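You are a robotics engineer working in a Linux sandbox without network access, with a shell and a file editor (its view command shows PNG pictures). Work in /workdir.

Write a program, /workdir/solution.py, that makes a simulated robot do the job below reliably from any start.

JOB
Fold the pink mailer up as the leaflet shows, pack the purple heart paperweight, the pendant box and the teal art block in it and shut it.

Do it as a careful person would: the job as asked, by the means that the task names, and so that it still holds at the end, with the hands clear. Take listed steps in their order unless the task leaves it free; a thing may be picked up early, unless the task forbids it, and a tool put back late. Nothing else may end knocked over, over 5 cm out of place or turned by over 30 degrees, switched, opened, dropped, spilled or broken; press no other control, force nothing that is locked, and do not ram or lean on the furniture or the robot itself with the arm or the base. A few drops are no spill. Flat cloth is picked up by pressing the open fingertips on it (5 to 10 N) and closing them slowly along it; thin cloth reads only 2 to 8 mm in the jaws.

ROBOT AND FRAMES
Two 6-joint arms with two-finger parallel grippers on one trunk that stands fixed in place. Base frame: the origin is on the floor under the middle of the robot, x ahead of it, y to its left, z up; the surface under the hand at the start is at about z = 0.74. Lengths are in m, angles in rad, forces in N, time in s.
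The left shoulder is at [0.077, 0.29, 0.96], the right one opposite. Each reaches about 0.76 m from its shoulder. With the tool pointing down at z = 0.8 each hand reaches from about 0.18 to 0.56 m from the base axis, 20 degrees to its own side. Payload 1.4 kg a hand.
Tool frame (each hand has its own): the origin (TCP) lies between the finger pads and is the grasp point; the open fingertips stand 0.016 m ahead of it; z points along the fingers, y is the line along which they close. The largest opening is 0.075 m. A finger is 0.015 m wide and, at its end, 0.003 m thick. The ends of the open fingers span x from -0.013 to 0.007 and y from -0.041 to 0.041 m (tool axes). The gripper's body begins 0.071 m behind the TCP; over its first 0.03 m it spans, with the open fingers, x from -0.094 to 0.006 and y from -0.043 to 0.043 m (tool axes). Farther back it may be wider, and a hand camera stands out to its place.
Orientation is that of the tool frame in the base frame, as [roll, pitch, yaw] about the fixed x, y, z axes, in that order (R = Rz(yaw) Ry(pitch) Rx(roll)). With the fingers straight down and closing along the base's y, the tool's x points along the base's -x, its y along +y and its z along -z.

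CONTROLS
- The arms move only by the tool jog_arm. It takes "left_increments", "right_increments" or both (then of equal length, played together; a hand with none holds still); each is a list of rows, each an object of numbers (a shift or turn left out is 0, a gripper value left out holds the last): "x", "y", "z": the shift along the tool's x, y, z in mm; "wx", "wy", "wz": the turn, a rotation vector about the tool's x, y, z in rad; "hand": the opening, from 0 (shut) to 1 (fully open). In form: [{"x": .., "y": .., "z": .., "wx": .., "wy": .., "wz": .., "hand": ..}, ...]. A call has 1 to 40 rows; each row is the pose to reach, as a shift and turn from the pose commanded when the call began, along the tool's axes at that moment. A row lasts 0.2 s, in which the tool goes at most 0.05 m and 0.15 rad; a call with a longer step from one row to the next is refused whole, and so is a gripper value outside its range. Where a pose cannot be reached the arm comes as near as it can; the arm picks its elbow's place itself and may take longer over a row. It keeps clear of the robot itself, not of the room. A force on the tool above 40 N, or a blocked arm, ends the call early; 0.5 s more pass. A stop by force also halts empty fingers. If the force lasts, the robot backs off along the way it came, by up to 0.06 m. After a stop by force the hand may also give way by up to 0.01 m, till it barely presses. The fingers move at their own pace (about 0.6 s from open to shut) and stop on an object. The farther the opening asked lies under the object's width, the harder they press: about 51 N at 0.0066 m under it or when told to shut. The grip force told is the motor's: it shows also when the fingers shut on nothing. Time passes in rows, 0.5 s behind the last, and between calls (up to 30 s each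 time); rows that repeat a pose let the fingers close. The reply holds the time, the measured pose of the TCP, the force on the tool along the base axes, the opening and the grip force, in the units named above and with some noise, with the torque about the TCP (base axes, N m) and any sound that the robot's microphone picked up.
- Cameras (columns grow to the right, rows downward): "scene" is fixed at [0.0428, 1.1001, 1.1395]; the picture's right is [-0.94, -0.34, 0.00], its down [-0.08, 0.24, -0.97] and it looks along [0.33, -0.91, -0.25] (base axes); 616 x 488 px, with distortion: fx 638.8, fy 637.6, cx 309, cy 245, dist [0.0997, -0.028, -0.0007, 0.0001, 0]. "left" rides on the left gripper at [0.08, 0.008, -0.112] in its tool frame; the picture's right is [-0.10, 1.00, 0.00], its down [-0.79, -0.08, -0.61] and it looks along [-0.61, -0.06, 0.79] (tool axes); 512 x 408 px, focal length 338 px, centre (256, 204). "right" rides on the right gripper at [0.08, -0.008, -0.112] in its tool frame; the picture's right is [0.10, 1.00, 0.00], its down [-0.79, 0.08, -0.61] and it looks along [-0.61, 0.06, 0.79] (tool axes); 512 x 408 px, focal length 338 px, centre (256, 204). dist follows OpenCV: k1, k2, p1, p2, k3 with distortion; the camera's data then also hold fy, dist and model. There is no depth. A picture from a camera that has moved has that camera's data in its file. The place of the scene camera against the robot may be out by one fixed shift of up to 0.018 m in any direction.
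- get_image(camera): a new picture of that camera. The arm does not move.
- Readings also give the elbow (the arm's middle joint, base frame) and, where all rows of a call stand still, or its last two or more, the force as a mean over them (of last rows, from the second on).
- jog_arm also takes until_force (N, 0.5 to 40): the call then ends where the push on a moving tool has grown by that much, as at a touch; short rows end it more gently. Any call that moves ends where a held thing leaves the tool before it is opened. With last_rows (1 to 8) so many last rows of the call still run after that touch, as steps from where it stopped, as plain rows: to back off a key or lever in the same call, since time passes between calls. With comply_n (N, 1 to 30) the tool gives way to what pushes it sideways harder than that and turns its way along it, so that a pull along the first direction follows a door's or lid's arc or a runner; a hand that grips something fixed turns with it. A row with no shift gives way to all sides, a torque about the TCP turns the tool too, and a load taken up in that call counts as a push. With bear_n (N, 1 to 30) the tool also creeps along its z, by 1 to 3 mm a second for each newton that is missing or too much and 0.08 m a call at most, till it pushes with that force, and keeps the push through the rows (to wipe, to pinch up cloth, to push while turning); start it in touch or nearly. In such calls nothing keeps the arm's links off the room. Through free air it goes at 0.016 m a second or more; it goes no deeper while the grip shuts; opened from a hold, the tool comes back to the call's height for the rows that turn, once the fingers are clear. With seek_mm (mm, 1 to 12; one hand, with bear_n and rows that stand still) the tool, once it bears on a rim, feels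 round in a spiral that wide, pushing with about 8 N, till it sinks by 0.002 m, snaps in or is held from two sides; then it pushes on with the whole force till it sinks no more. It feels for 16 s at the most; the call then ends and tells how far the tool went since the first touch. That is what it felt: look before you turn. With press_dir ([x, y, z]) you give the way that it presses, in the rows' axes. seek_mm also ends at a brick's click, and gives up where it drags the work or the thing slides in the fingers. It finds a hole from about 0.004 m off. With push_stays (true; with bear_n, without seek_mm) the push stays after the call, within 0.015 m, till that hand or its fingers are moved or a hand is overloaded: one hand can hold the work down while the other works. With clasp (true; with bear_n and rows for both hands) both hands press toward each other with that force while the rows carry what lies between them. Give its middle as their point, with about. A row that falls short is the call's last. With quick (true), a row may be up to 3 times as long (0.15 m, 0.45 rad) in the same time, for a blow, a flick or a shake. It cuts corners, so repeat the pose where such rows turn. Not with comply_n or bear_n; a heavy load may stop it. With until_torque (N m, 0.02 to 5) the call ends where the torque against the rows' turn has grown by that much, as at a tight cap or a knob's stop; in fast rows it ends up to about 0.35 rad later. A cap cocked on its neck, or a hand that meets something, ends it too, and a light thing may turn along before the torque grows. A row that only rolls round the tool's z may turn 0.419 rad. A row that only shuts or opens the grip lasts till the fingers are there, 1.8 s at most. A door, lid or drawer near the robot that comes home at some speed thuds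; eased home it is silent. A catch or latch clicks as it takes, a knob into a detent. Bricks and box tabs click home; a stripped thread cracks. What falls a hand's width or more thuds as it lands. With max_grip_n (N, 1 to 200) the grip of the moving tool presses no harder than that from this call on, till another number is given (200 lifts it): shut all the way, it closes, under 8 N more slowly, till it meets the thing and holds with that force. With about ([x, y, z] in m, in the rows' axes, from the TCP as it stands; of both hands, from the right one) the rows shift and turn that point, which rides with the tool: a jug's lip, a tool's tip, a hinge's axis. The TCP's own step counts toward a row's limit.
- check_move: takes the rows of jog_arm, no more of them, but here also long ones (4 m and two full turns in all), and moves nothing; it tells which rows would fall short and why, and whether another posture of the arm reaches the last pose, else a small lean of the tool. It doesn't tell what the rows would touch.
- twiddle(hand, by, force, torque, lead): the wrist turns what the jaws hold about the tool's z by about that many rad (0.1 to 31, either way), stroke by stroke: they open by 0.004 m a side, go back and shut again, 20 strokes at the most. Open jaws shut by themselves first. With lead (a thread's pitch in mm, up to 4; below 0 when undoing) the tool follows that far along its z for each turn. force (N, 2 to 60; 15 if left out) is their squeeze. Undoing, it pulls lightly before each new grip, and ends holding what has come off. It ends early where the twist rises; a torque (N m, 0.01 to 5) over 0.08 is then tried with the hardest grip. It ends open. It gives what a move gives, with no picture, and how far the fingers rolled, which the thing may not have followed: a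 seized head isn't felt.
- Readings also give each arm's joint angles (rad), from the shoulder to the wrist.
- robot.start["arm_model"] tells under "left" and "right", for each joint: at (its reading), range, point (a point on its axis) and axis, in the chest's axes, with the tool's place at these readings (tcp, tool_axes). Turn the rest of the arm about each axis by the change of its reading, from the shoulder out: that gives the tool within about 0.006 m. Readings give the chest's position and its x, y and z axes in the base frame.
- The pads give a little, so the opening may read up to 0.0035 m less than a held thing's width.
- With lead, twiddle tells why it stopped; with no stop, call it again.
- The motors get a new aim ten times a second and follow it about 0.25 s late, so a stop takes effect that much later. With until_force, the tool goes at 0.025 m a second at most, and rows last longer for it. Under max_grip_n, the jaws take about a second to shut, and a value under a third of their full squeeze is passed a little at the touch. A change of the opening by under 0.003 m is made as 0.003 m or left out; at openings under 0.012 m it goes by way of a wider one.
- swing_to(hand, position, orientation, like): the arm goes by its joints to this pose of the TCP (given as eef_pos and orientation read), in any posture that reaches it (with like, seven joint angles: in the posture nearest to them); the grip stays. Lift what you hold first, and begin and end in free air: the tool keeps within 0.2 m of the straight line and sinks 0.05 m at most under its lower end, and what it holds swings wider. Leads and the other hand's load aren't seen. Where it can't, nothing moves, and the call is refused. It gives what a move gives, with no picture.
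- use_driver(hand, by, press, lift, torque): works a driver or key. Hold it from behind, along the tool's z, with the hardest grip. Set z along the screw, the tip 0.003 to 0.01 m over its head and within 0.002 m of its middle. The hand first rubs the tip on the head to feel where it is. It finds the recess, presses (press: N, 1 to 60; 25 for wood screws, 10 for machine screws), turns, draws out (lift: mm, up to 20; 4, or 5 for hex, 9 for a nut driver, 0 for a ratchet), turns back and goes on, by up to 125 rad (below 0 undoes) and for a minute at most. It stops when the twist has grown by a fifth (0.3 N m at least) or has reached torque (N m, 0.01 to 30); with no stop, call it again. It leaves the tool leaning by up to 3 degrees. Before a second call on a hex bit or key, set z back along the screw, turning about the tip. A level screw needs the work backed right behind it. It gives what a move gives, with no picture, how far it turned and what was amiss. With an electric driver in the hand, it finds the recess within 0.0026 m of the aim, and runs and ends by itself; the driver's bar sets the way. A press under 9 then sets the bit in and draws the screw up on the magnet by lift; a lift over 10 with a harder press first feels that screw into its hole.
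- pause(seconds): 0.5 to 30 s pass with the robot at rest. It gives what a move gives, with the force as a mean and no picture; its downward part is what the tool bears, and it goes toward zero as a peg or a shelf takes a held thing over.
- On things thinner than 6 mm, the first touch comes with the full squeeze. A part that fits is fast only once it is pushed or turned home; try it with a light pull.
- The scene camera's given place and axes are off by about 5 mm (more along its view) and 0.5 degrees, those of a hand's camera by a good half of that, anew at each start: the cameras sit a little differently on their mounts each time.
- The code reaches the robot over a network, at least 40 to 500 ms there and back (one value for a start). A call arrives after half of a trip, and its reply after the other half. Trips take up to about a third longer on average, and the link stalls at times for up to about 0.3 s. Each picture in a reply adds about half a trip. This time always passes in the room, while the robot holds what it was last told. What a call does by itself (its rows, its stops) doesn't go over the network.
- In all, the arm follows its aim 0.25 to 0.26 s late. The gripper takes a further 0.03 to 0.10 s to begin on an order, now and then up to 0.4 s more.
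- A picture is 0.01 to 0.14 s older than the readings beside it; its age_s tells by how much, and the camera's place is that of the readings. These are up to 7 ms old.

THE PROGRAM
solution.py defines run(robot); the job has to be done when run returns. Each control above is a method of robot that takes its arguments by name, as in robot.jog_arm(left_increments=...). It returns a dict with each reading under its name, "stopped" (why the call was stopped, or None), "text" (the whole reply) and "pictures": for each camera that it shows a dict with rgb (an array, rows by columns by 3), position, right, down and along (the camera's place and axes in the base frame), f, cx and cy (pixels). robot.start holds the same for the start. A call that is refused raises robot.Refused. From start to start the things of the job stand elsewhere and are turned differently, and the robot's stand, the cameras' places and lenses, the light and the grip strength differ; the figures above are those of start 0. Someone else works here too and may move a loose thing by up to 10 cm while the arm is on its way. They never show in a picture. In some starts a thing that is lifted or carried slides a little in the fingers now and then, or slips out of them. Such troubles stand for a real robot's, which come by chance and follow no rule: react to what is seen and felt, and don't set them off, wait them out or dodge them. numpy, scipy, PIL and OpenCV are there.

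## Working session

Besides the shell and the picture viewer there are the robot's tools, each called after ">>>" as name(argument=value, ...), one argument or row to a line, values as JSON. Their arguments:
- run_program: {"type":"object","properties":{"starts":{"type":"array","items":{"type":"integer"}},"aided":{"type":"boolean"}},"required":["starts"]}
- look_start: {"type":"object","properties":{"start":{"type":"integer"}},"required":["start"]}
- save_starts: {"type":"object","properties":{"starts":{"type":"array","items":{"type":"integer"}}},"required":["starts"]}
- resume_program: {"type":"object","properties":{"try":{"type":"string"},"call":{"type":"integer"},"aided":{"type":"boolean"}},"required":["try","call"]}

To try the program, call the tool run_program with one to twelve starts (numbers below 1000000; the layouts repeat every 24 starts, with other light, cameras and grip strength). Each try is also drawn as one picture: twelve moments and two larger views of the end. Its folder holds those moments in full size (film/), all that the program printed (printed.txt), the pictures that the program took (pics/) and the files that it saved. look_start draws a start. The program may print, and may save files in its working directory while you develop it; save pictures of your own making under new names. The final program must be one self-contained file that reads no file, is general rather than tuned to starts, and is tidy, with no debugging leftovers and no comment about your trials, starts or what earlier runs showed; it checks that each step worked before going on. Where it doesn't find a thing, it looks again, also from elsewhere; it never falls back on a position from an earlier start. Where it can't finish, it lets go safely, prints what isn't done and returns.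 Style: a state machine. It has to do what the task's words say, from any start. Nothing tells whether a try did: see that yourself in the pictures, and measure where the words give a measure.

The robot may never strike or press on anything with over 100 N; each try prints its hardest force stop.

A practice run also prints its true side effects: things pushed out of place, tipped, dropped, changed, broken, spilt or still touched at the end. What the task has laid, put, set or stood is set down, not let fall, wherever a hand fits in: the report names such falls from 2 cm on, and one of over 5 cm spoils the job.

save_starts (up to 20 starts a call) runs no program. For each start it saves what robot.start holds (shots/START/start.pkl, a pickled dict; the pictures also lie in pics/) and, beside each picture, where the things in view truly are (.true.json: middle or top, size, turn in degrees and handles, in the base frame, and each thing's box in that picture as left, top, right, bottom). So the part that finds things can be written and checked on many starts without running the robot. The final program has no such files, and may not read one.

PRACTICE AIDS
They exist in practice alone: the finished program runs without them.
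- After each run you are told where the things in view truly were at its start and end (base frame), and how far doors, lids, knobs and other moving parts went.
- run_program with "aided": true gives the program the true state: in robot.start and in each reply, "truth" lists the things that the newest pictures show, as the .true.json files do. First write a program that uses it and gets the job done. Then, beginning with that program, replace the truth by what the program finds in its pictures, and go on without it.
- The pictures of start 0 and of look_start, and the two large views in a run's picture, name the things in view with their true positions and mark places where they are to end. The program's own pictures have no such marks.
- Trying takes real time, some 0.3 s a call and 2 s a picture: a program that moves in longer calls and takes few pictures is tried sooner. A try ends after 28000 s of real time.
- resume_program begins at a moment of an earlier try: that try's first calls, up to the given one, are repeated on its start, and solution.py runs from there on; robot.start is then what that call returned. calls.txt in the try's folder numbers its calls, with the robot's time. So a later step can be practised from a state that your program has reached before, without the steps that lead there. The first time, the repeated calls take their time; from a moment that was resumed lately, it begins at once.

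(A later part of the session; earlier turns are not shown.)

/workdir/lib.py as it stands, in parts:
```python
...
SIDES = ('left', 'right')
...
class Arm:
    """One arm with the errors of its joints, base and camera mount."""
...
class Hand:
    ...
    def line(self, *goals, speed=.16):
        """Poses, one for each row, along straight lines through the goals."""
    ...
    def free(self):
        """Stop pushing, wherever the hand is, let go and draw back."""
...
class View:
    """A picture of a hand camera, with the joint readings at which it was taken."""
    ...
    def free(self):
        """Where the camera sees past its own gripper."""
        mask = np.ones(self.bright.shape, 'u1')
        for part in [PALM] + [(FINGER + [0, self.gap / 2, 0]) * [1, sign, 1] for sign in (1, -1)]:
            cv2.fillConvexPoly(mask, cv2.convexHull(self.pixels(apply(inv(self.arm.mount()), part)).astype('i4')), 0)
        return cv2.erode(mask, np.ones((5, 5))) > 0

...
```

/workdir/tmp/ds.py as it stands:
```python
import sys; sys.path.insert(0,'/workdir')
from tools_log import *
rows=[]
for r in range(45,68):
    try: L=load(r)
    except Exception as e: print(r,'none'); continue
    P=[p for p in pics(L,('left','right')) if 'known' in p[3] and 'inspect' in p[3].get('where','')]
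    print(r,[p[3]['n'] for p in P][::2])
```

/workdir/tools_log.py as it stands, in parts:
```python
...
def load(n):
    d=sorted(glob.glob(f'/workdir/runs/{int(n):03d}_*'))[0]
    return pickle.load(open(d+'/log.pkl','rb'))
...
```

```bash
cd /workdir; cat mock.py; cat geo.py; cat ds.py; cat tmp/v2.py; cat tr.sh; cat show.py
```

```text
# kinematic dry run of a RESUME build: reach errors, arm clearance, gripper-panel clearance
import sys, pickle, base64, runpy, numpy as np, os
os.chdir('/workdir/tmp')
G=runpy.run_path('/workdir/solution.py'); globals().update({k:G[k] for k in ('Chain','pose','rot','Rot','SIDES','read_pose','DEG')})
class Refused(Exception): pass
sys.path.insert(0,'/workdir'); import geo
gl=G['run'].__globals__; LOG=[]
init=gl['Log'].__init__
def init2(self,*a): init(self,*a); LOG.append(self)
gl['Log'].__init__=init2
def where():
    f=sys._getframe(1); n=[]
    while f:
        if f.f_code.co_filename.endswith('solution.py') and f.f_code.co_name not in gl['HIDE']: n.append(f.f_code.co_name)
        f=f.f_back
    return '.'.join(n[::-1])
class Mock:
    Refused=Refused
    def __init__(s):
        m=pickle.loads(base64.b64decode(G['RESUME'])); s.start=m['start']
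        s.ch={a:Chain(s.start,a) for a in SIDES}; s.q={a:m['arms'][a]['aim_q'].copy() for a in SIDES}; s.hand={a:m['arms'][a]['hand'] for a in SIDES}
        s.arms={a:geo.Arm(s.start,a) for a in SIDES}
        for a in SIDES: s.arms[a].error=m['arms'][a]['error']
        s.T={a:s.ch[a].fk(s.q[a]) for a in SIDES}; s.rows=0; s.worst={}
    def check(s,moved):
        P={a:geo.arm_points(s.arms[a],s.q[a],s.hand[a]*.075) for a in SIDES}
        d=geo.arm_clear(*P.values()); W=s.worst
        if d[0]<.022: W[f'arms {d[1]}-{d[2]}']=min(W.get(f'arms {d[1]}-{d[2]}',99),round(d[0]*1e3))
        M=LOG[0].mailer
        for a in moved:
            m=geo.margins(s.arms[a],s.q[a])
            if m.min()<4: k=f'{a} j{m.argmin()+1}'; W[k]=min(W.get(k,99),round(m.min()))
            if M:
                for c in geo.panel_clear(*P[a],M.frame,M.angles,limit=.005):
                    k,v=c.split(':'); k=a[0]+' '+k; W[k]=min(W.get(k,99),int(v))
    def reply(s):
        if s.worst: print('  !',where(),s.worst); s.worst={}
        r=dict(text='',stopped=None,pictures={},truth=[],clock=s.rows*.2)
        for a in SIDES:
            T=s.T[a]; r[a+'_eef_pos']=T[:3,3]; r[a+'_orientation']=Rot.from_matrix(T[:3,:3]).as_euler('xyz'); r[a+'_joint angles']=np.insert(s.q[a],2,0)
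            r[a+'_finger_force']=0; r[a+'_finger_gap']=max(s.hand[a]*.075,.007); r[a+'_force']=[0,0,0]
        return r
    def jog_arm(s,left_increments=None,right_increments=None,**k):
        R={a:r for a,r in (('left',left_increments),('right',right_increments)) if r}; T0=dict(s.T); n=len(next(iter(R.values()))); s.rows+=n
        for i in range(n):
            for a in R:
                w=R[a][i]; T=T0[a]@pose(rot([w['wx'],w['wy'],w['wz']]),np.array([w['x'],w['y'],w['z']])/1e3)
                d=np.linalg.inv(s.T[a])@T; ang=np.linalg.norm(Rot.from_matrix(d[:3,:3]).as_rotvec())
                if np.linalg.norm(d[:3,3])>.05 or ang>.15: print('!!! LONG ROW',where(),a,np.round(d[:3,3],3),round(ang,2))
                q,e1,e2=s.ch[a].ik(T,s.q[a])
                if e1>.001 or e2>.01: print('!!! SHORT',where(),a,round(e1,4),round(e2,3),np.round(q/DEG))
                if np.abs(q-s.q[a]).max()>.4: print('!!! JUMP',where(),a,np.round((q-s.q[a])/DEG))
                s.q[a]=q; s.T[a]=T; s.hand[a]=w['hand']
            if i%2==0 or i==n-1: s.check(R)
        return s.reply()
    def swing_to(s,hand,position,orientation,like):
        q0=s.q[hand]; q1=np.array(like)[Chain.USED]
        for u in np.linspace(0,1,8): s.q[hand]=q0+u*(q1-q0); s.check([hand])
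        s.T[hand]=s.ch[hand].fk(s.q[hand]); s.rows+=12; return s.reply()
    def pause(s,seconds): s.rows+=seconds*5; return s.reply()
    def get_image(s,camera): return dict(text='',stopped=None,pictures={})
gl['Rig'].look=lambda self,side: None
gl['MOCK']=True
if len(sys.argv)<2: gl['Arm'].give=lambda self,q,push: 0*q
else: Mock.check=lambda s,m: None; gl['Arm'].loaded=lambda self: self.goal
m=Mock(); G['run'](m); print('time',m.rows*.2,'calls',LOG[0].n)
# offline clearance model
from lib import *
from scipy.spatial import cKDTree
def gripper_points(gap):
    P=[];tag=[]
    zs=np.r_[16,14,12,9,6,3,0,np.arange(-4,-61,-4)]
    for z in zs:
        xmin=np.interp(-z,[-16,0,20,40,52,60],[2,-15,-40,-63,-95,-95]); t=np.interp(-z,[-16,-14,0,10,20,40,52,60],[1.5,3,5,8,13,23,36,38])
        for g in (1,-1):
            for x in np.linspace(xmin,5,max(2,int((5-xmin)/5)+1)):
                for y in np.linspace(0,t,max(2,int(t/6)+1)): P.append((x,g*(gap*500+y),z)); tag.append('tip' if z>=0 else 'finger')
    for z in (-60,-72,-85):
        for x in np.linspace(-94,6,15):
            for y in np.linspace(-43,43,13): P.append((x,y,z)); tag.append('palm')
    for z in np.arange(-90,-176,-8):
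        for a in np.arange(0,6.28,.3): P.append((-44+30*np.cos(a),30*np.sin(a),z)); tag.append('motor')
    for x in np.arange(-14,80,6):
        for d in ((5,0),(-5,0),(0,5),(0,-5)): P.append((x,d[0],-112+d[1])); tag.append('stalk')
    for x in (74,88,102):
        for y in (-20,-10,0,10,20):
            for z in (-128,-116,-104): P.append((x,y,z)); tag.append('cam')
    return np.array(P)/1000,np.array(tag)
SPH=np.array([unit(v) for v in np.random.RandomState(0).randn(80,3)])
def arm_points(arm,q,gap):
    T=arm.tool(q); P,tag=gripper_points(gap); P=[apply(T,P)]; tag=list(tag)
    _,pts,ax=arm.chain.frames(q+arm.error[:6]); pts=apply(arm.base(arm.error),pts)
    for a,b,r,n in ((pts[1],pts[2],.04,'upper'),(pts[2],pts[3],.04,'fore'),(pts[3],pts[4],.04,'wrist'),(pts[4],pts[4]+ax[4]*.045,.035,'j5'),(pts[4],pts[4]-ax[4]*.03,.03,'j5')):
        for s in np.linspace(0,1,8): P.append(a+s*(b-a)+r*SPH); tag+=[n]*len(SPH)
    return np.vstack(P),np.array(tag)
def poly_dist(p2,outline):
    a=outline; b=np.roll(outline,-1,0); d=b-a
    t=np.clip(((p2[:,None]-a)*d).sum(-1)/(d*d).sum(-1),0,1)
    dist=np.linalg.norm(p2[:,None]-a-t[...,None]*d,axis=-1).min(1)
    x,y=p2[:,0:1],p2[:,1:2]
    ins=(((a[:,1]>y)!=(b[:,1]>y))&(x<(b[:,0]-a[:,0])*(y-a[:,1])/(b[:,1]-a[:,1]+1e-12)+a[:,0])).sum(1)%2==1
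    return np.where(ins,0,dist)
def panel_clear(P,tag,M,angles,skip=('tip',),limit=.012):
    out=[]; keep=~np.isin(tag,skip); P=P[keep]; tag=tag[keep]
    for n,T in panel_poses(angles).items():
        if n is None: continue
        L=apply(inv(M@T),P); near=np.abs(L[:,2]-.0015)<limit+.002
        if not near.any(): continue
        d=np.hypot(poly_dist(L[near,:2],PANELS[n][3]),np.maximum(np.abs(L[near,2]-.0015)-.0015,0))
        if d.min()<limit: out.append(f"{n}~{tag[near][d.argmin()]}:{d.min()*1e3:.0f}")
    z=P[:,2][~np.isin(tag,('upper',))]-TABLE
    if z.min()<limit: out.append(f"table~{tag[~np.isin(tag,('upper',))][z.argmin()]}:{z.min()*1e3:.0f}")
    return out
def arm_clear(A,B):
    d,i=cKDTree(B[0]).query(A[0]); k=d.argmin(); return d[k],A[1][k],B[1][i[k]]
def margins(arm,q): return np.minimum(q-arm.chain.range[:,0],arm.chain.range[:,1]-q)/DEG
def draw(sets,M,angles,out='tmp/m1.png',s=1100):
    im=np.full((520,1500,3),255,'u1'); Mi=inv(M)
    views=[((0,1),(250,330)),((1,2),(750,470)),((0,2),(1250,470))]
    for (i,j),(ox,oy) in views:
        def px(p): return np.c_[ox+s*p[:,i],oy-s*p[:,j]].astype('i4')
        for P,c in zip(sets,((200,80,0),(0,140,0))):
            u=px(apply(Mi,P)); ok=(np.abs(u[:,0]-ox)<248)&(u[:,1]>=0)&(u[:,1]<520); im[u[ok,1],u[ok,0]]=c
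        for n,T in panel_poses(angles).items():
            if n: cv2.polylines(im,[px(apply(T,np.c_[PANELS[n][3],np.full(len(PANELS[n][3]),.0015)]))],True,(120,60,255),1)
    cv2.imwrite(out,im)
def ideal_rig(start=0):
    import pickle
    class R: pass
    R.start=pickle.load(open(f'/workdir/shots/{start}/start.pkl','rb'))
    return Rig(R)
# dataset of inspections: [(tag, views, place, angles, tilt)]
import sys; sys.path.insert(0,'/workdir')
from tools_log import *
import lib
from lib import *
NAME = dict(F='front', B='back', lid='lid', tuck='tuck', **{a + t: b + t for a, b in dict(fe='front ear', be='back ear', o='outer', t='top', i='inner', w='wing').items() for t in 'LR'})
def start_of(r):
    d=sorted(glob.glob(f'/workdir/runs/{int(r):03d}_*'))[0]
    m=pickle.load(open(d+'/marks.pkl','rb')); return next(iter(m.values()))['start']
def build(runs,out):
    D=[]
    for r in runs:
        L=load(r); st=start_of(r if r>67 else 65)
        for i,(n,k,rep) in enumerate(L[:-2]):
            if n=='get_image' and k['camera']=='left' and 'inspect' in rep.get('where','') and 'known' in rep:
                last=L[i+2][2]
                if last.get('M') is None: continue
                D.append(dict(tag=f"{r}:{rep['n']}",start=st,pics=[(s,L[i+j][2]['pictures'][s],L[i+j][2]['arms'][s]) for j,s in enumerate(SIDES)],M=last['M'],angles={NAME[a]:v for a,v in last['known'].items()},belief=rep.get('belief')))
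    pickle.dump(D,open(out,'wb')); return D
def views(d):
    V=[]
    for s,p,a in d['pics']:
        arm=Arm(d['start'],s); arm.error=a['error']; arm.q=a['q']; arm.gap=a['gap']; V.append(View(p,arm))
    return V
if __name__=='__main__':
    D=build([50,53,55,56,57,58,59,60,61,62,63,64,65,66,67],'/workdir/tmp/ds0.pkl')
    for d in D: print(d['tag'],np.round(d['M'],3),np.round((d['belief'][0]-np.array(d['M'][:3])*[1,1,DEG])*[1e3,1e3,1/DEG],1),' '.join(f'{k}={v:.0f}' for k,v in d['angles'].items() if abs(v)>3 and abs(v-90)>3))
import sys,time; sys.path.insert(0,'/workdir'); sys.path.insert(0,'/workdir/tmp')
from v1 import *
from multiprocessing import Pool
cv2.setNumThreads(1)
EARS=['back earL','back earR','front earL','front earR']
def side(t): return {'outer'+t:90,'top'+t:81,'inner'+t:98,'front ear'+t:90,'back ear'+t:90,'front':90,'back':90}
ST=dict(drag=([],{}),front=(['front'],{'front':84}),handle=(['back earL','back','front'],{'back earL':100}),back=(['tipped','back earL','front'],{'back':42}),
 beR=(['back','front']+EARS,{'back earR':85}),feR=(['back','front']+EARS,{'front earR':94}),feL=(['back','front']+EARS,{'front earL':94}),sideR=(['back','sideR','front']+EARS,side('R')),sideL=(['sideL','front earL','back earL'],side('L')),
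 wR=(['lid','wingR','wingL'],{'wingR':99}),wL=(['lid','wingR','wingL'],{'wingL':99}),tuck=(['lid','wingR','wingL'],{'tuck':65}),shut=(['lid'],{'lid':90,'tuck':90}))
def one(a):
    t,stage=a.split('/'); d=D[t]; V=views(d); m=truth(d); t0=time.time(); K=list(D); prev=truth(D[K[K.index(t)-1]]) if stage!='drag' else m
    prev.place=prev.place+JIT
    got=track(V,prev,*ST[stage]); e=np.r_[(got.place-m.place)/[.001,.001,DEG],got.tipped-m.tipped]; S=[Sketch(v,2) for v in V]
    return f"{a:12s} {time.time()-t0:.1f}s {np.round(e,1)} gain {match(S,got)-match(S,m):6.0f} "+' '.join(f'{n}:{m.angles[n]:.0f}>{got.angles[n]:.0f}' for n in CREASES if abs(m.angles[n]-got.angles[n])>4)
JIT=np.array(eval(sys.argv[1]))*[.001,.001,DEG]
T=sys.argv[2:] or '50:50/drag 53:227/front 55:109/front 55:135/front 56:111/handle 56:167/back 57:174/back 58:152/back 59:156/back 60:162/back 60:189/back 61:186/beR 61:207/feR 61:228/feL 61:266/sideR 61:300/sideL 62:382/sideL 62:400/sideL 63:314/sideL 64:300/sideL 65:332/wR 65:361/wL 65:378/tuck 65:393/tuck 65:408/tuck 66:387/tuck 66:406/shut 67:409/shut'.split()
with Pool(2) as p:
    for s in p.imap(one,T): print(s)
#!/bin/bash
# tr.sh run [first last]
grep -v 'drag\|look\|inspect | $\|\.go |  |\|pause | $' runs/$(printf %03d $1)*/trace.txt | sed -E 's/right_back_ear\.|raise_back_wall\.|<lambda>\.|side_wall\.|front_ear\.|stand_up\.//g; s/ +/ /g' | sed -n "${2:-1},${3:-150}p" | cut -c1-140
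# show.py run cam[,cam] [first last step] [scale cols]
from tools_log import *
L=load(sys.argv[1]); cams=sys.argv[2].split(','); a=[float(x) for x in sys.argv[3:]]+[0,9999,1,.75,4][len(sys.argv)-3:]
P=[p for p in pics(L,cams) if a[0]<=p[3].get('n',0)<=a[1] and p[0]>0][::int(a[2])]
mont([bgr(p[2]) for p in P],int(a[4]),'tmp/m1.png',a[3],[f"{p[3].get('n')} {L[p[0]][1].get('tag','')}" for p in P]); print(len(P))
```

```bash
cd /workdir && ls shots/0 shots/0/pics; cat shots/0/pics/*left*.true.json | head -c 3500; echo; cat tools_log.py tools_mont.py tmp/v7.py; ls runs | tail -5; ls runs/067*
```

```text
shots/0:
pics
start.pkl

shots/0/pics:
000_left.json
000_left.png
000_left.true.json
000_right.json
000_right.png
000_right.true.json
000_scene.json
000_scene.png
000_scene.true.json
{"time_s": 0.0, "things": [{"name": "pink mailer", "centre": [0.405, -0.06, 0.741], "size": [0.176, 0.103, 0.003], "yaw": -68.0, "tilt": 0, "foot_top_z": [0.74, 0.743], "box": [30, 55, 195, 184]}, {"name": "purple heart paperweight", "centre": [0.484, 0.293, 0.748], "size": [0.055, 0.05, 0.016], "yaw": 101.0, "tilt": 0, "foot_top_z": [0.74, 0.756], "box": [370, 136, 416, 175]}, {"name": "pink mailer inside", "top": [0.408, -0.058, 0.743], "size": [0.132, 0.076], "yaw": -68.0}, {"name": "pendant box", "centre": [0.691, 0.121, 0.748], "size": [0.045, 0.055, 0.016], "yaw": 87.0, "tilt": 0, "foot_top_z": [0.74, 0.756], "box": [261, 252, 288, 279]}, {"name": "teal art block", "centre": [0.436, -0.408, 0.748], "size": [0.045, 0.045, 0.016], "yaw": 35.0, "tilt": 0, "foot_top_z": [0.74, 0.756]}, {"name": "pink mailer front wall", "centre": [0.33, -0.089, 0.741], "moves": "turns", "axis": [-0.37, 0.93, 0.0], "pivot": [0.357, -0.079, 0.741], "now": 0.0, "shut_open": [90.0, 0.0], "box": [0, 3, 137, 125]},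 {"name": "pink mailer right front ear", "centre": [0.371, -0.189, 0.741], "handles": [[0.381, -0.203, 0.741]], "moves": "turns", "axis": [-0.93, -0.37, 0.0], "pivot": [0.361, -0.169, 0.741], "now": -0.0, "shut_open": [90.0, 0.0], "box": [0, 96, 29, 138]}, {"name": "pink mailer left inner wall", "centre": [0.337, 0.109, 0.741], "handles": [[0.33, 0.128, 0.741]], "moves": "turns", "axis": [0.93, 0.37, 0.0], "pivot": [0.348, 0.083, 0.741], "now": -0.0, "shut_open": [90.0, 0.0], "box": [190, 0, 279, 106]}, {"name": "pink mailer left wall top", "centre": [0.349, 0.08, 0.741], "moves": "turns", "axis": [0.93, 0.37, 0.0], "pivot": [0.35, 0.076, 0.741], "now": -0.0, "shut_open": [90.0, 0.0], "box": [185, 28, 238, 109]}, {"name": "pink mailer left outer wall", "centre": [0.361, 0.05, 0.741], "moves": "turns", "axis": [0.93, 0.37, 0.0], "pivot": [0.372, 0.022, 0.741], "now": -0.0, "shut_open": [90.0, 0.0], "box": [140, 26, 236, 131]}, {"name": "pink mailer left front ear", "centre": [0.291, 0.011, 0.741], "handles": [[0.289, 0.028, 0.741]], "moves": "turns", "axis": [0.93, 0.37, 0.0], "pivot": [0.298, -0.011, 0.741], "now": -0.0, "shut_open": [90.0, 0.0], "box": [99, 0, 168, 55]}, {"name": "pink mailer right outer wall", "centre": [0.448, -0.169, 0.741], "moves": "turns", "axis": [-0.93, -0.37, 0.0], "pivot": [0.437, -0.142, 0.741], "now": -0.0, "shut_open": [90.0, 0.0], "box": [0, 126, 92, 200]}, {"name": "pink mailer right wall top", "centre": [0.46, -0.199, 0.741], "moves": "turns", "axis": [-0.93, -0.37, 0.0], "pivot": [0.459, -0.195, 0.741], "now": -0.0, "shut_open": [90.0, 0.0], "box": [0, 147, 62, 199]}, {"name": "pink mailer left back ear", "centre": [0.438, 0.069, 0.741], "handles": [[0.428, 0.084, 0.741]], "moves": "turns", "axis": [0.93, 0.37, 0.0], "pivot": [0.449, 0.049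, 0.741], "now": 0.0, "shut_open": [90.0, 0.0], "box": [194, 119, 241, 165]}, {"name": "pink mailer right inner wall", "centre": [0.472, -0.228, 0.741], "handles": [[0.479, -0.247, 0.741]], "moves": "turns", "axis": [-0.93, -0.37, 0.0], "pivot": [0.461, -0.202, 0.741], "now": -0.0, "shut_open": [90.0, 0.0], "box": [0, 151, 59, 212]}, {"name": "pink mailer back wall", "centre": [0.479, -0.03, 0.741], "moves": "turns", "axis": [0.37, -0.93, 0.0], "pivot": [0.452, -0.04, 0.741], "now": -0.0, "shut_open": [90.0, 0.0], "box": [94, 133, 218, 209]}]}
import pickle, glob, numpy as np, cv2, sys
from tools_mont import mont
def load(n):
    d=sorted(glob.glob(f'/workdir/runs/{int(n):03d}_*'))[0]
    return pickle.load(open(d+'/log.pkl','rb'))
def pics(log,cams=('left','right','scene')):
    return [(i,c,p,r) for i,(n,k,r) in enumerate(log) if isinstance(r,dict) for c,p in r.get('pictures',{}).items() if c in cams]
def bgr(p): return np.ascontiguousarray(p['rgb'][...,::-1])
import sys, cv2, numpy as np
def mont(files, cols, out, scale=1.0, labels=None):
    ims=[cv2.imread(f) if isinstance(f,str) else f for f in files]
    ims=[cv2.resize(i,None,fx=scale,fy=scale,interpolation=cv2.INTER_AREA if scale<1 else cv2.INTER_CUBIC) for i in ims]
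    h=max(i.shape[0] for i in ims); w=max(i.shape[1] for i in ims)
    rows=(len(ims)+cols-1)//cols
    M=np.zeros((rows*h,cols*w,3),np.uint8)
    for k,i in enumerate(ims):
        M[k//cols*h:k//cols*h+i.shape[0],k%cols*w:k%cols*w+i.shape[1]]=i
        if labels: cv2.putText(M,str(labels[k]),(k%cols*w+4,k//cols*h+16),0,0.5,(0,255,255),1,cv2.LINE_AA)
    cv2.imwrite(out,M)
import sys; sys.path.insert(0,'/workdir')
from tools_log import *
import json
out={n:[] for n in ('purple heart paperweight','pendant box','teal art block')}
for k in range(24):
    st=pickle.load(open(f'/workdir/shots/{k}/start.pkl','rb'))
    for c in ('left','right'):
        d=json.load(open(f'/workdir/shots/{k}/pics/000_{c}.true.json')); d=d if isinstance(d,list) else d['things']
        p=st['pictures'][c]
        for t in d:
            if t['name'] in out and 'box' in t:
                l,tp,r,b=t['box']
                if l<3 or tp<3 or r>509 or b>230: continue
                # rectify onto the top plane, item frame
                g=np.stack(np.meshgrid(np.linspace(-.05,.05,160),np.linspace(.05,-.05,160)),-1); y=np.radians(t['yaw']); R=np.array([[np.cos(y),-np.sin(y)],[np.sin(y),np.cos(y)]])
                P=np.dstack([g@R.T+t['centre'][:2],np.full((160,160),.756)])-p['position']; L=P@np.array([p['right'],p['down'],p['along']]).T
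                uv=L[...,:2]/L[...,2:]*p['f']+[p['cx'],p['cy']]; uv+=np.array([(l+r)/2,(tp+b)/2])-uv[80,80]
                out[t['name']].append(cv2.remap(bgr(p),uv.astype('f4'),None,cv2.INTER_CUBIC))
ims=[]
for n,v in out.items(): print(n,len(v)); ims+=(v+[v[0]*0]*20)[:20]
mont(ims,10,'/workdir/tmp/m2.png',1)
063_start0
064_start0
065_start0
066_start0
067_start0
calls.txt
film
film.png
log.pkl
marks.pkl
pics
printed.txt
solution.py
trace.txt
```

View /workdir/start0/pics/000_scene.png

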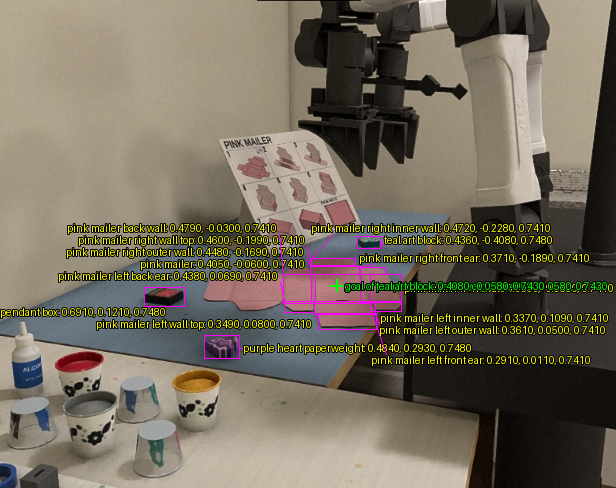

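```bash
cd /workdir && cat > tmp/lay2.py <<'E'
import json,numpy as np
for k in list(range(24)):
    T={}
    for c in ('scene','left','right'):
        d=json.load(open(f'/workdir/shots/{k}/pics/000_{c}.true.json'))['things']
        for t in d: T.setdefault(t['name'],t)
    print(k,' | '.join(f"{n[:4]} {T[n]['centre'][0]:.3f} {T[n]['centre'][1]:6.3f} {T[n]['yaw']:4.0f}" if n in T else n[:4]+' ?' for n in ('pink mailer','purple heart paperweight','pendant box','teal art block')), [n for n in T if not n.startswith(('pink','purple','pend','teal'))])
E
./py tmp/lay2.py; ./py tmp/v7.py; cat tmp/lay.py
```

```text
0 pink 0.405 -0.060  -68 | purp 0.484  0.293  101 | pend 0.691  0.121   87 | teal 0.436 -0.408   35 []
1 pink 0.470 -0.022  -97 | purp 0.373  0.234  162 | pend 0.624  0.162   97 | teal 0.360 -0.284  119 []
2 pink 0.328 -0.011 -105 | purp 0.401  0.273   40 | pend 0.573  0.104  -58 | teal 0.355 -0.290  -56 []
3 pink 0.361  0.044  -92 | purp 0.343  0.293  135 | pend 0.487  0.288  123 | teal 0.431 -0.193   40 []
4 pink 0.383 -0.062  -97 | purp 0.485  0.204   97 | pend 0.628  0.203  -27 | teal 0.348 -0.322  -87 ['gold paste cup', 'small riser cup', 'silver paste cup']
5 pink 0.280  0.030  -96 | purp 0.250  0.289   17 | pend 0.528  0.160 -102 | teal 0.398 -0.298  -91 []
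6 pink 0.459 -0.013  -82 | purp 0.541  0.265   -6 | pend 0.590  0.194  -89 | teal 0.386 -0.339  132 ['gold paste cup', 'small riser cup']
7 pink 0.345 -0.086  -71 | purp 0.322  0.239  148 | pend 0.508  0.232  -10 | teal 0.313 -0.304 -143 []
8 pink 0.469 -0.086  -69 | purp 0.431  0.244   78 | pend 0.684  0.118   44 | teal 0.350 -0.341 -161 []
9 pink 0.484 -0.047  -79 | purp 0.380  0.247  147 | pend 0.613  0.202  170 | teal 0.349 -0.255  148 []
10 pink 0.396  0.032 -100 | purp 0.354  0.285 -174 | pend 0.570  0.257   92 | teal 0.346 -0.350 -103 []
11 pink 0.415  0.026 -115 | purp 0.614  0.151   90 | pend 0.395  0.258   -3 | teal 0.414 -0.309 -152 []
12 pink 0.408 -0.047  -93 | purp 0.336  0.128 -157 | pend 0.608  0.159 -143 | teal 0.394 -0.347  -40 []
13 pink 0.361 -0.119  -74 | purp 0.356  0.189   20 | pend 0.706  0.130  -39 | teal 0.351 -0.415 -125 []
14 pink 0.467  0.013  123 | purp 0.429  0.232 -171 | pend 0.684  0.107  132 | teal 0.471 -0.484  168 []
15 pink 0.413 -0.051  -73 | purp 0.583  0.201  102 | pend 0.479  0.228  121 | teal 0.503 -0.333   84 []
16 pink 0.476 -0.124  -84 | purp 0.306  0.204    0 | pend 0.616  0.105  -48 | teal 0.392 -0.353  131 []
17 pink 0.477 -0.018  -67 | purp 0.341  0.230  125 | pend 0.494  0.246   69 | teal 0.332 -0.241  -54 []
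18 pink 0.418 -0.032  -69 | purp 0.470  0.277 -135 | pend 0.597  0.210  -45 | teal 0.446 -0.336  -27 ['gold paste cup', 'small riser cup']
19 pink 0.364 -0.106  -57 | purp 0.512  0.234   60 | pend 0.374  0.136  159 | teal 0.380 -0.367  121 ['gold paste cup', 'small riser cup', 'silver paste cup', 'red paste cup']
20 pink 0.442 -0.065  -71 | purp 0.706  0.207  -86 | pend 0.502  0.212 -105 | teal 0.478 -0.402  -74 ['small riser cup', 'gold paste cup', 'silver paste cup', 'red paste cup']
21 pink 0.424 -0.103  -85 | purp 0.331  0.224  -52 | pend 0.499  0.125  123 | teal 0.415 -0.444 -122 []
22 pink 0.411  0.013  -71 | purp 0.484  0.335  -84 | pend 0.469  0.238 -150 | teal 0.458 -0.329 -156 ['gold paste cup', 'small riser cup']
23 pink 0.396 -0.119 -106 | purp 0.417  0.199  -88 | pend 0.552  0.044  -87 | teal 0.433 -0.371  -26 []
purple heart paperweight 17
pendant box 5
teal art block 19
from lib import *
import json, glob
S=330; tiles=[]
for k in range(24):
    T={}
    for f in glob.glob(f'/workdir/shots/{k}/pics/*.true.json'):
        d=json.load(open(f)); d=d if isinstance(d,list) else d.get('things',d)
        for t in d: T[t['name']]=t
    im=np.full((230,330,3),255,'u1')
    def px(p): p=np.atleast_2d(p); return np.c_[150-p[:,1]*S,280-p[:,0]*S].astype('i4')
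    m=T['pink mailer']
    for M,c in ((on_table(.41,0,-90*DEG),(200,200,200)),(on_table(*m['centre'][:2],m['yaw']*DEG),(120,60,255))):
        for P in PANELS.values(): cv2.polylines(im,[px(apply(M,np.c_[P[3],np.zeros(len(P[3]))]))],True,c,1)
    for n,t in T.items():
        if n.startswith('pink mailer') or 'size' not in t: continue
        c={'purple heart paperweight':(160,0,130),'pendant box':(0,0,0),'teal art block':(150,150,0)}.get(n,(0,160,0))
        b=np.array([[1,1,0],[1,-1,0],[-1,-1,0],[-1,1,0]])*np.array(t['size'])/2
        cv2.polylines(im,[px(apply(on_table(*t['centre'][:2],t['yaw']*DEG),b))],True,c,2 if c!=(0,160,0) else 1)
    cv2.putText(im,str(k),(4,16),0,.5,(0,0,0)); cv2.rectangle(im,(0,0),(329,229),(0,0,0)); tiles.append(im)
    print(k,[(n[:5],np.round(np.array(T[n]['centre'][:2]),2).tolist()) for n in ('pink mailer','purple heart paperweight','pendant box','teal art block') if n in T],m['yaw'])
cv2.imwrite('tmp/m1.png',np.vstack([np.hstack(tiles[i*5:i*5+5]+[np.full((230,330,3),255,'u1')]*(5-len(tiles[i*5:i*5+5]))) for i in range(5)]))
print({n:t.get('size') for n,t in T.items() if not n.startswith('pink mailer ')})
```

View /workdir/tmp/m2.png

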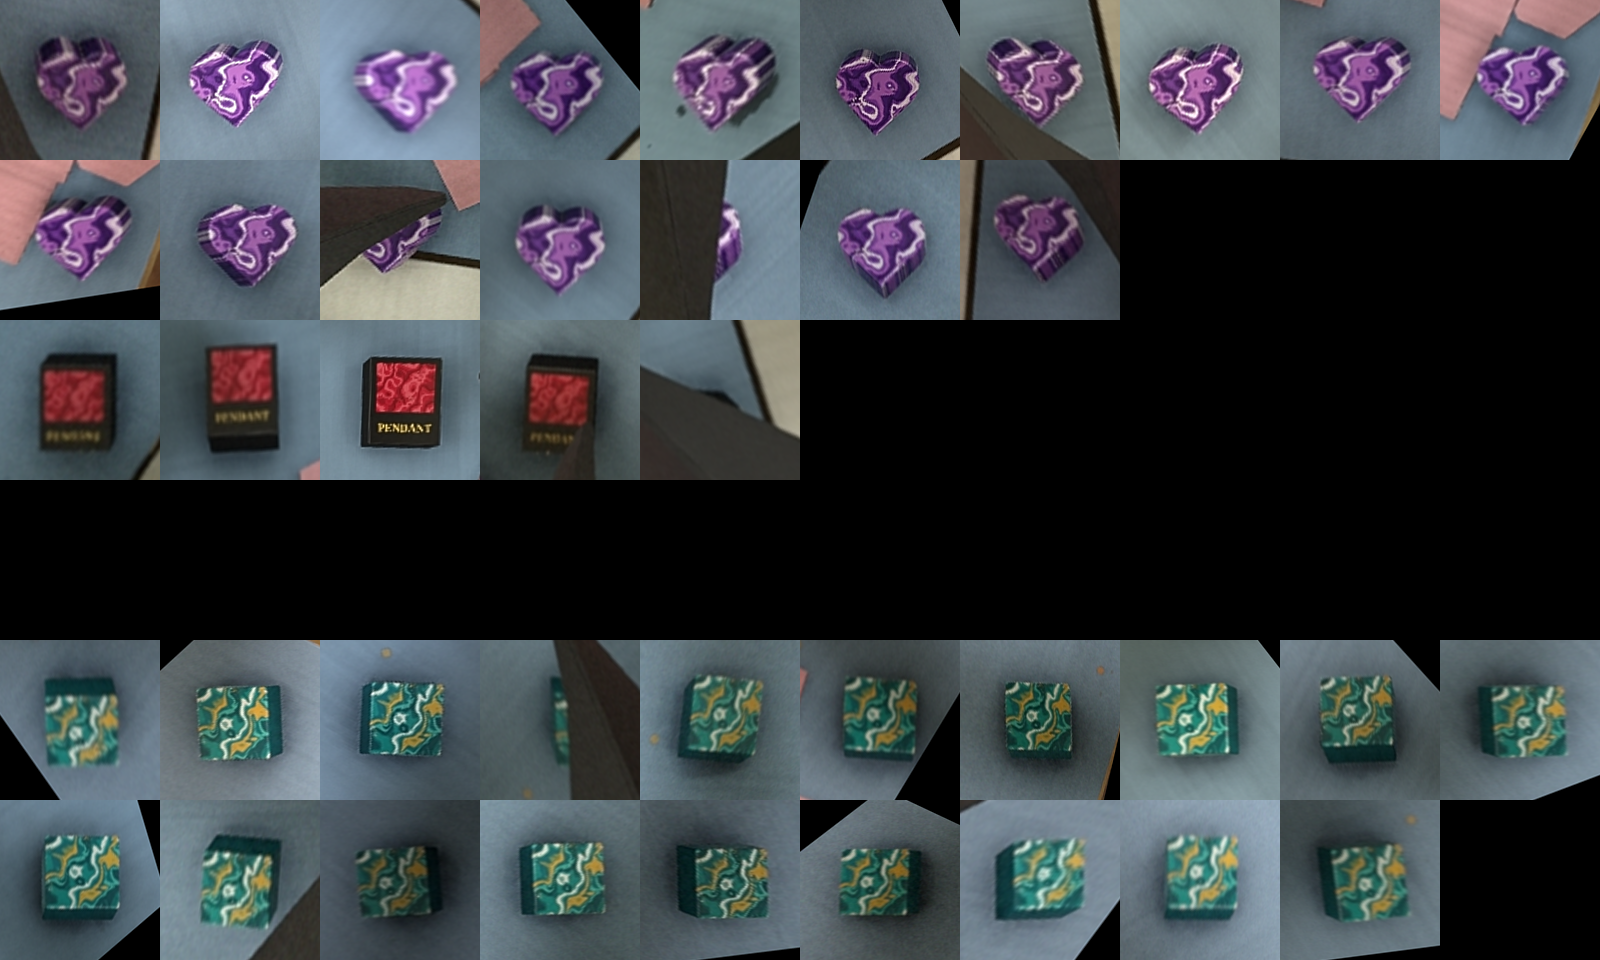

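```bash
cd /workdir && cat > tmp/v8.py <<'E'
import cv2,numpy as np
m=cv2.imread('/workdir/tmp/m2.png')
t=[m[r*160:r*160+160,c*160:c*160+160] for r,c in ((0,1),(0,5),(0,7),(2,2))]
t=[cv2.resize(x[20:140,20:140],None,fx=3.75,fy=3.75,interpolation=cv2.INTER_CUBIC) for x in t]   # 6 px/mm
for x in t:
    for k in range(-3,4):
        cv2.line(x,(225+60*k,0),(225+60*k,450),(0,255,255) if k else (0,0,255),1); cv2.line(x,(0,225+60*k),(450,225+60*k),(0,255,255) if k else (0,0,255),1)
a=np.hstack(t)
ims=[cv2.resize(cv2.imread(f'/workdir/shots/{k}/pics/000_{c}.png'),(450,358)) for k,c in ((12,'left'),(12,'scene'),(14,'left'),(14,'scene'))]
cv2.imwrite('/workdir/tmp/m1.png',np.vstack([a,np.hstack(ims)]))
E
./py tmp/v8.py; cat > tmp/v9.py <<'E'
from lib import *
import pickle
for k in range(0,44,1):
    st=pickle.load(open(f'/workdir/shots/{k}/start.pkl','rb')); s=f'{k:2d}'
    for c in SIDES:
        v=View(st['pictures'][c],Arm(st,c)); f=v.free(); p=cv2.erode((v.pink&f).astype('u1'),np.ones((7,7)))>0; b=cv2.erode((v.blue&f).astype('u1'),np.ones((7,7)))>0
        s+=' | pink %.2f %.2f %3.0f blue %.2f %.2f %3.0f'%(*[np.median(x[p]) for x in (v.red,v.yellow,v.bright)],*[np.median(x[b]) for x in (v.red,v.yellow,v.bright)])
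    if k<22: print(s)
E
./py tmp/v9.py 2>/dev/null
```

```text
 0 | pink 0.39 0.02 172 blue -0.11 -0.08 123 | pink 0.36 0.01 169 blue -0.15 -0.09 120
 1 | pink 0.32 0.01 221 blue -0.13 -0.09 162 | pink 0.37 0.03 226 blue -0.09 -0.07 168
 2 | pink 0.33 -0.02 206 blue -0.16 -0.12 164 | pink 0.32 -0.03 164 blue -0.17 -0.12 121
 3 | pink 0.32 0.03 134 blue -0.20 -0.09 122 | pink 0.36 0.07 133 blue -0.16 -0.05 110
 4 | pink 0.34 0.10 167 blue -0.16 -0.02 132 | pink 0.35 0.06 192 blue -0.14 -0.03 119
 5 | pink 0.32 0.02 149 blue -0.19 -0.09 127 | pink 0.33 0.02 181 blue -0.17 -0.08 139
 6 | pink 0.32 -0.01 193 blue -0.17 -0.12 154 | pink 0.36 0.04 170 blue -0.15 -0.07 121
 7 | pink 0.39 0.04 162 blue -0.12 -0.06 104 | pink 0.38 0.03 183 blue -0.12 -0.06 109
 8 | pink 0.33 0.07 197 blue -0.13 -0.02 124 | pink 0.34 0.03 199 blue -0.13 -0.07 135
 9 | pink 0.35 0.09 208 blue -0.12 -0.01 133 | pink 0.34 0.09 190 blue -0.14 -0.02 128
10 | pink 0.34 0.02 173 blue -0.13 -0.07 121 | pink 0.34 -0.00 166 blue -0.14 -0.10 122
11 | pink 0.32 0.02 180 blue -0.17 -0.08 137 | pink 0.36 0.04 188 blue -0.13 -0.06 127
12 | pink 0.29 -0.01 199 blue -0.18 -0.10 145 | pink 0.34 0.02 205 blue -0.13 -0.06 131
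13 | pink 0.33 -0.00 203 blue -0.15 -0.09 126 | pink 0.28 -0.03 185 blue -0.20 -0.11 130
14 | pink 0.30 0.02 179 blue -0.18 -0.06 113 | pink 0.27 -0.01 194 blue -0.20 -0.09 135
15 | pink 0.35 0.08 163 blue -0.14 -0.02 119 | pink 0.33 0.04 180 blue -0.15 -0.06 123
16 | pink 0.36 0.00 171 blue -0.11 -0.10 114 | pink 0.36 0.01 133 blue -0.14 -0.10  95
17 | pink 0.33 0.04 157 blue -0.17 -0.08 130 | pink 0.35 0.05 161 blue -0.16 -0.07 131
18 | pink 0.31 0.01 194 blue -0.16 -0.09 152 | pink 0.35 0.02 156 blue -0.14 -0.08 118
19 | pink nan nan nan blue -0.11 -0.05 129 | pink 0.37 0.05 182 blue -0.11 -0.04 105
20 | pink nan nan nan blue -0.17 -0.12 160 | pink 0.38 0.03 163 blue -0.12 -0.09 140
21 | pink 0.25 -0.01 195 blue -0.16 -0.10 129 | pink 0.30 -0.00 226 blue -0.12 -0.09 155
```

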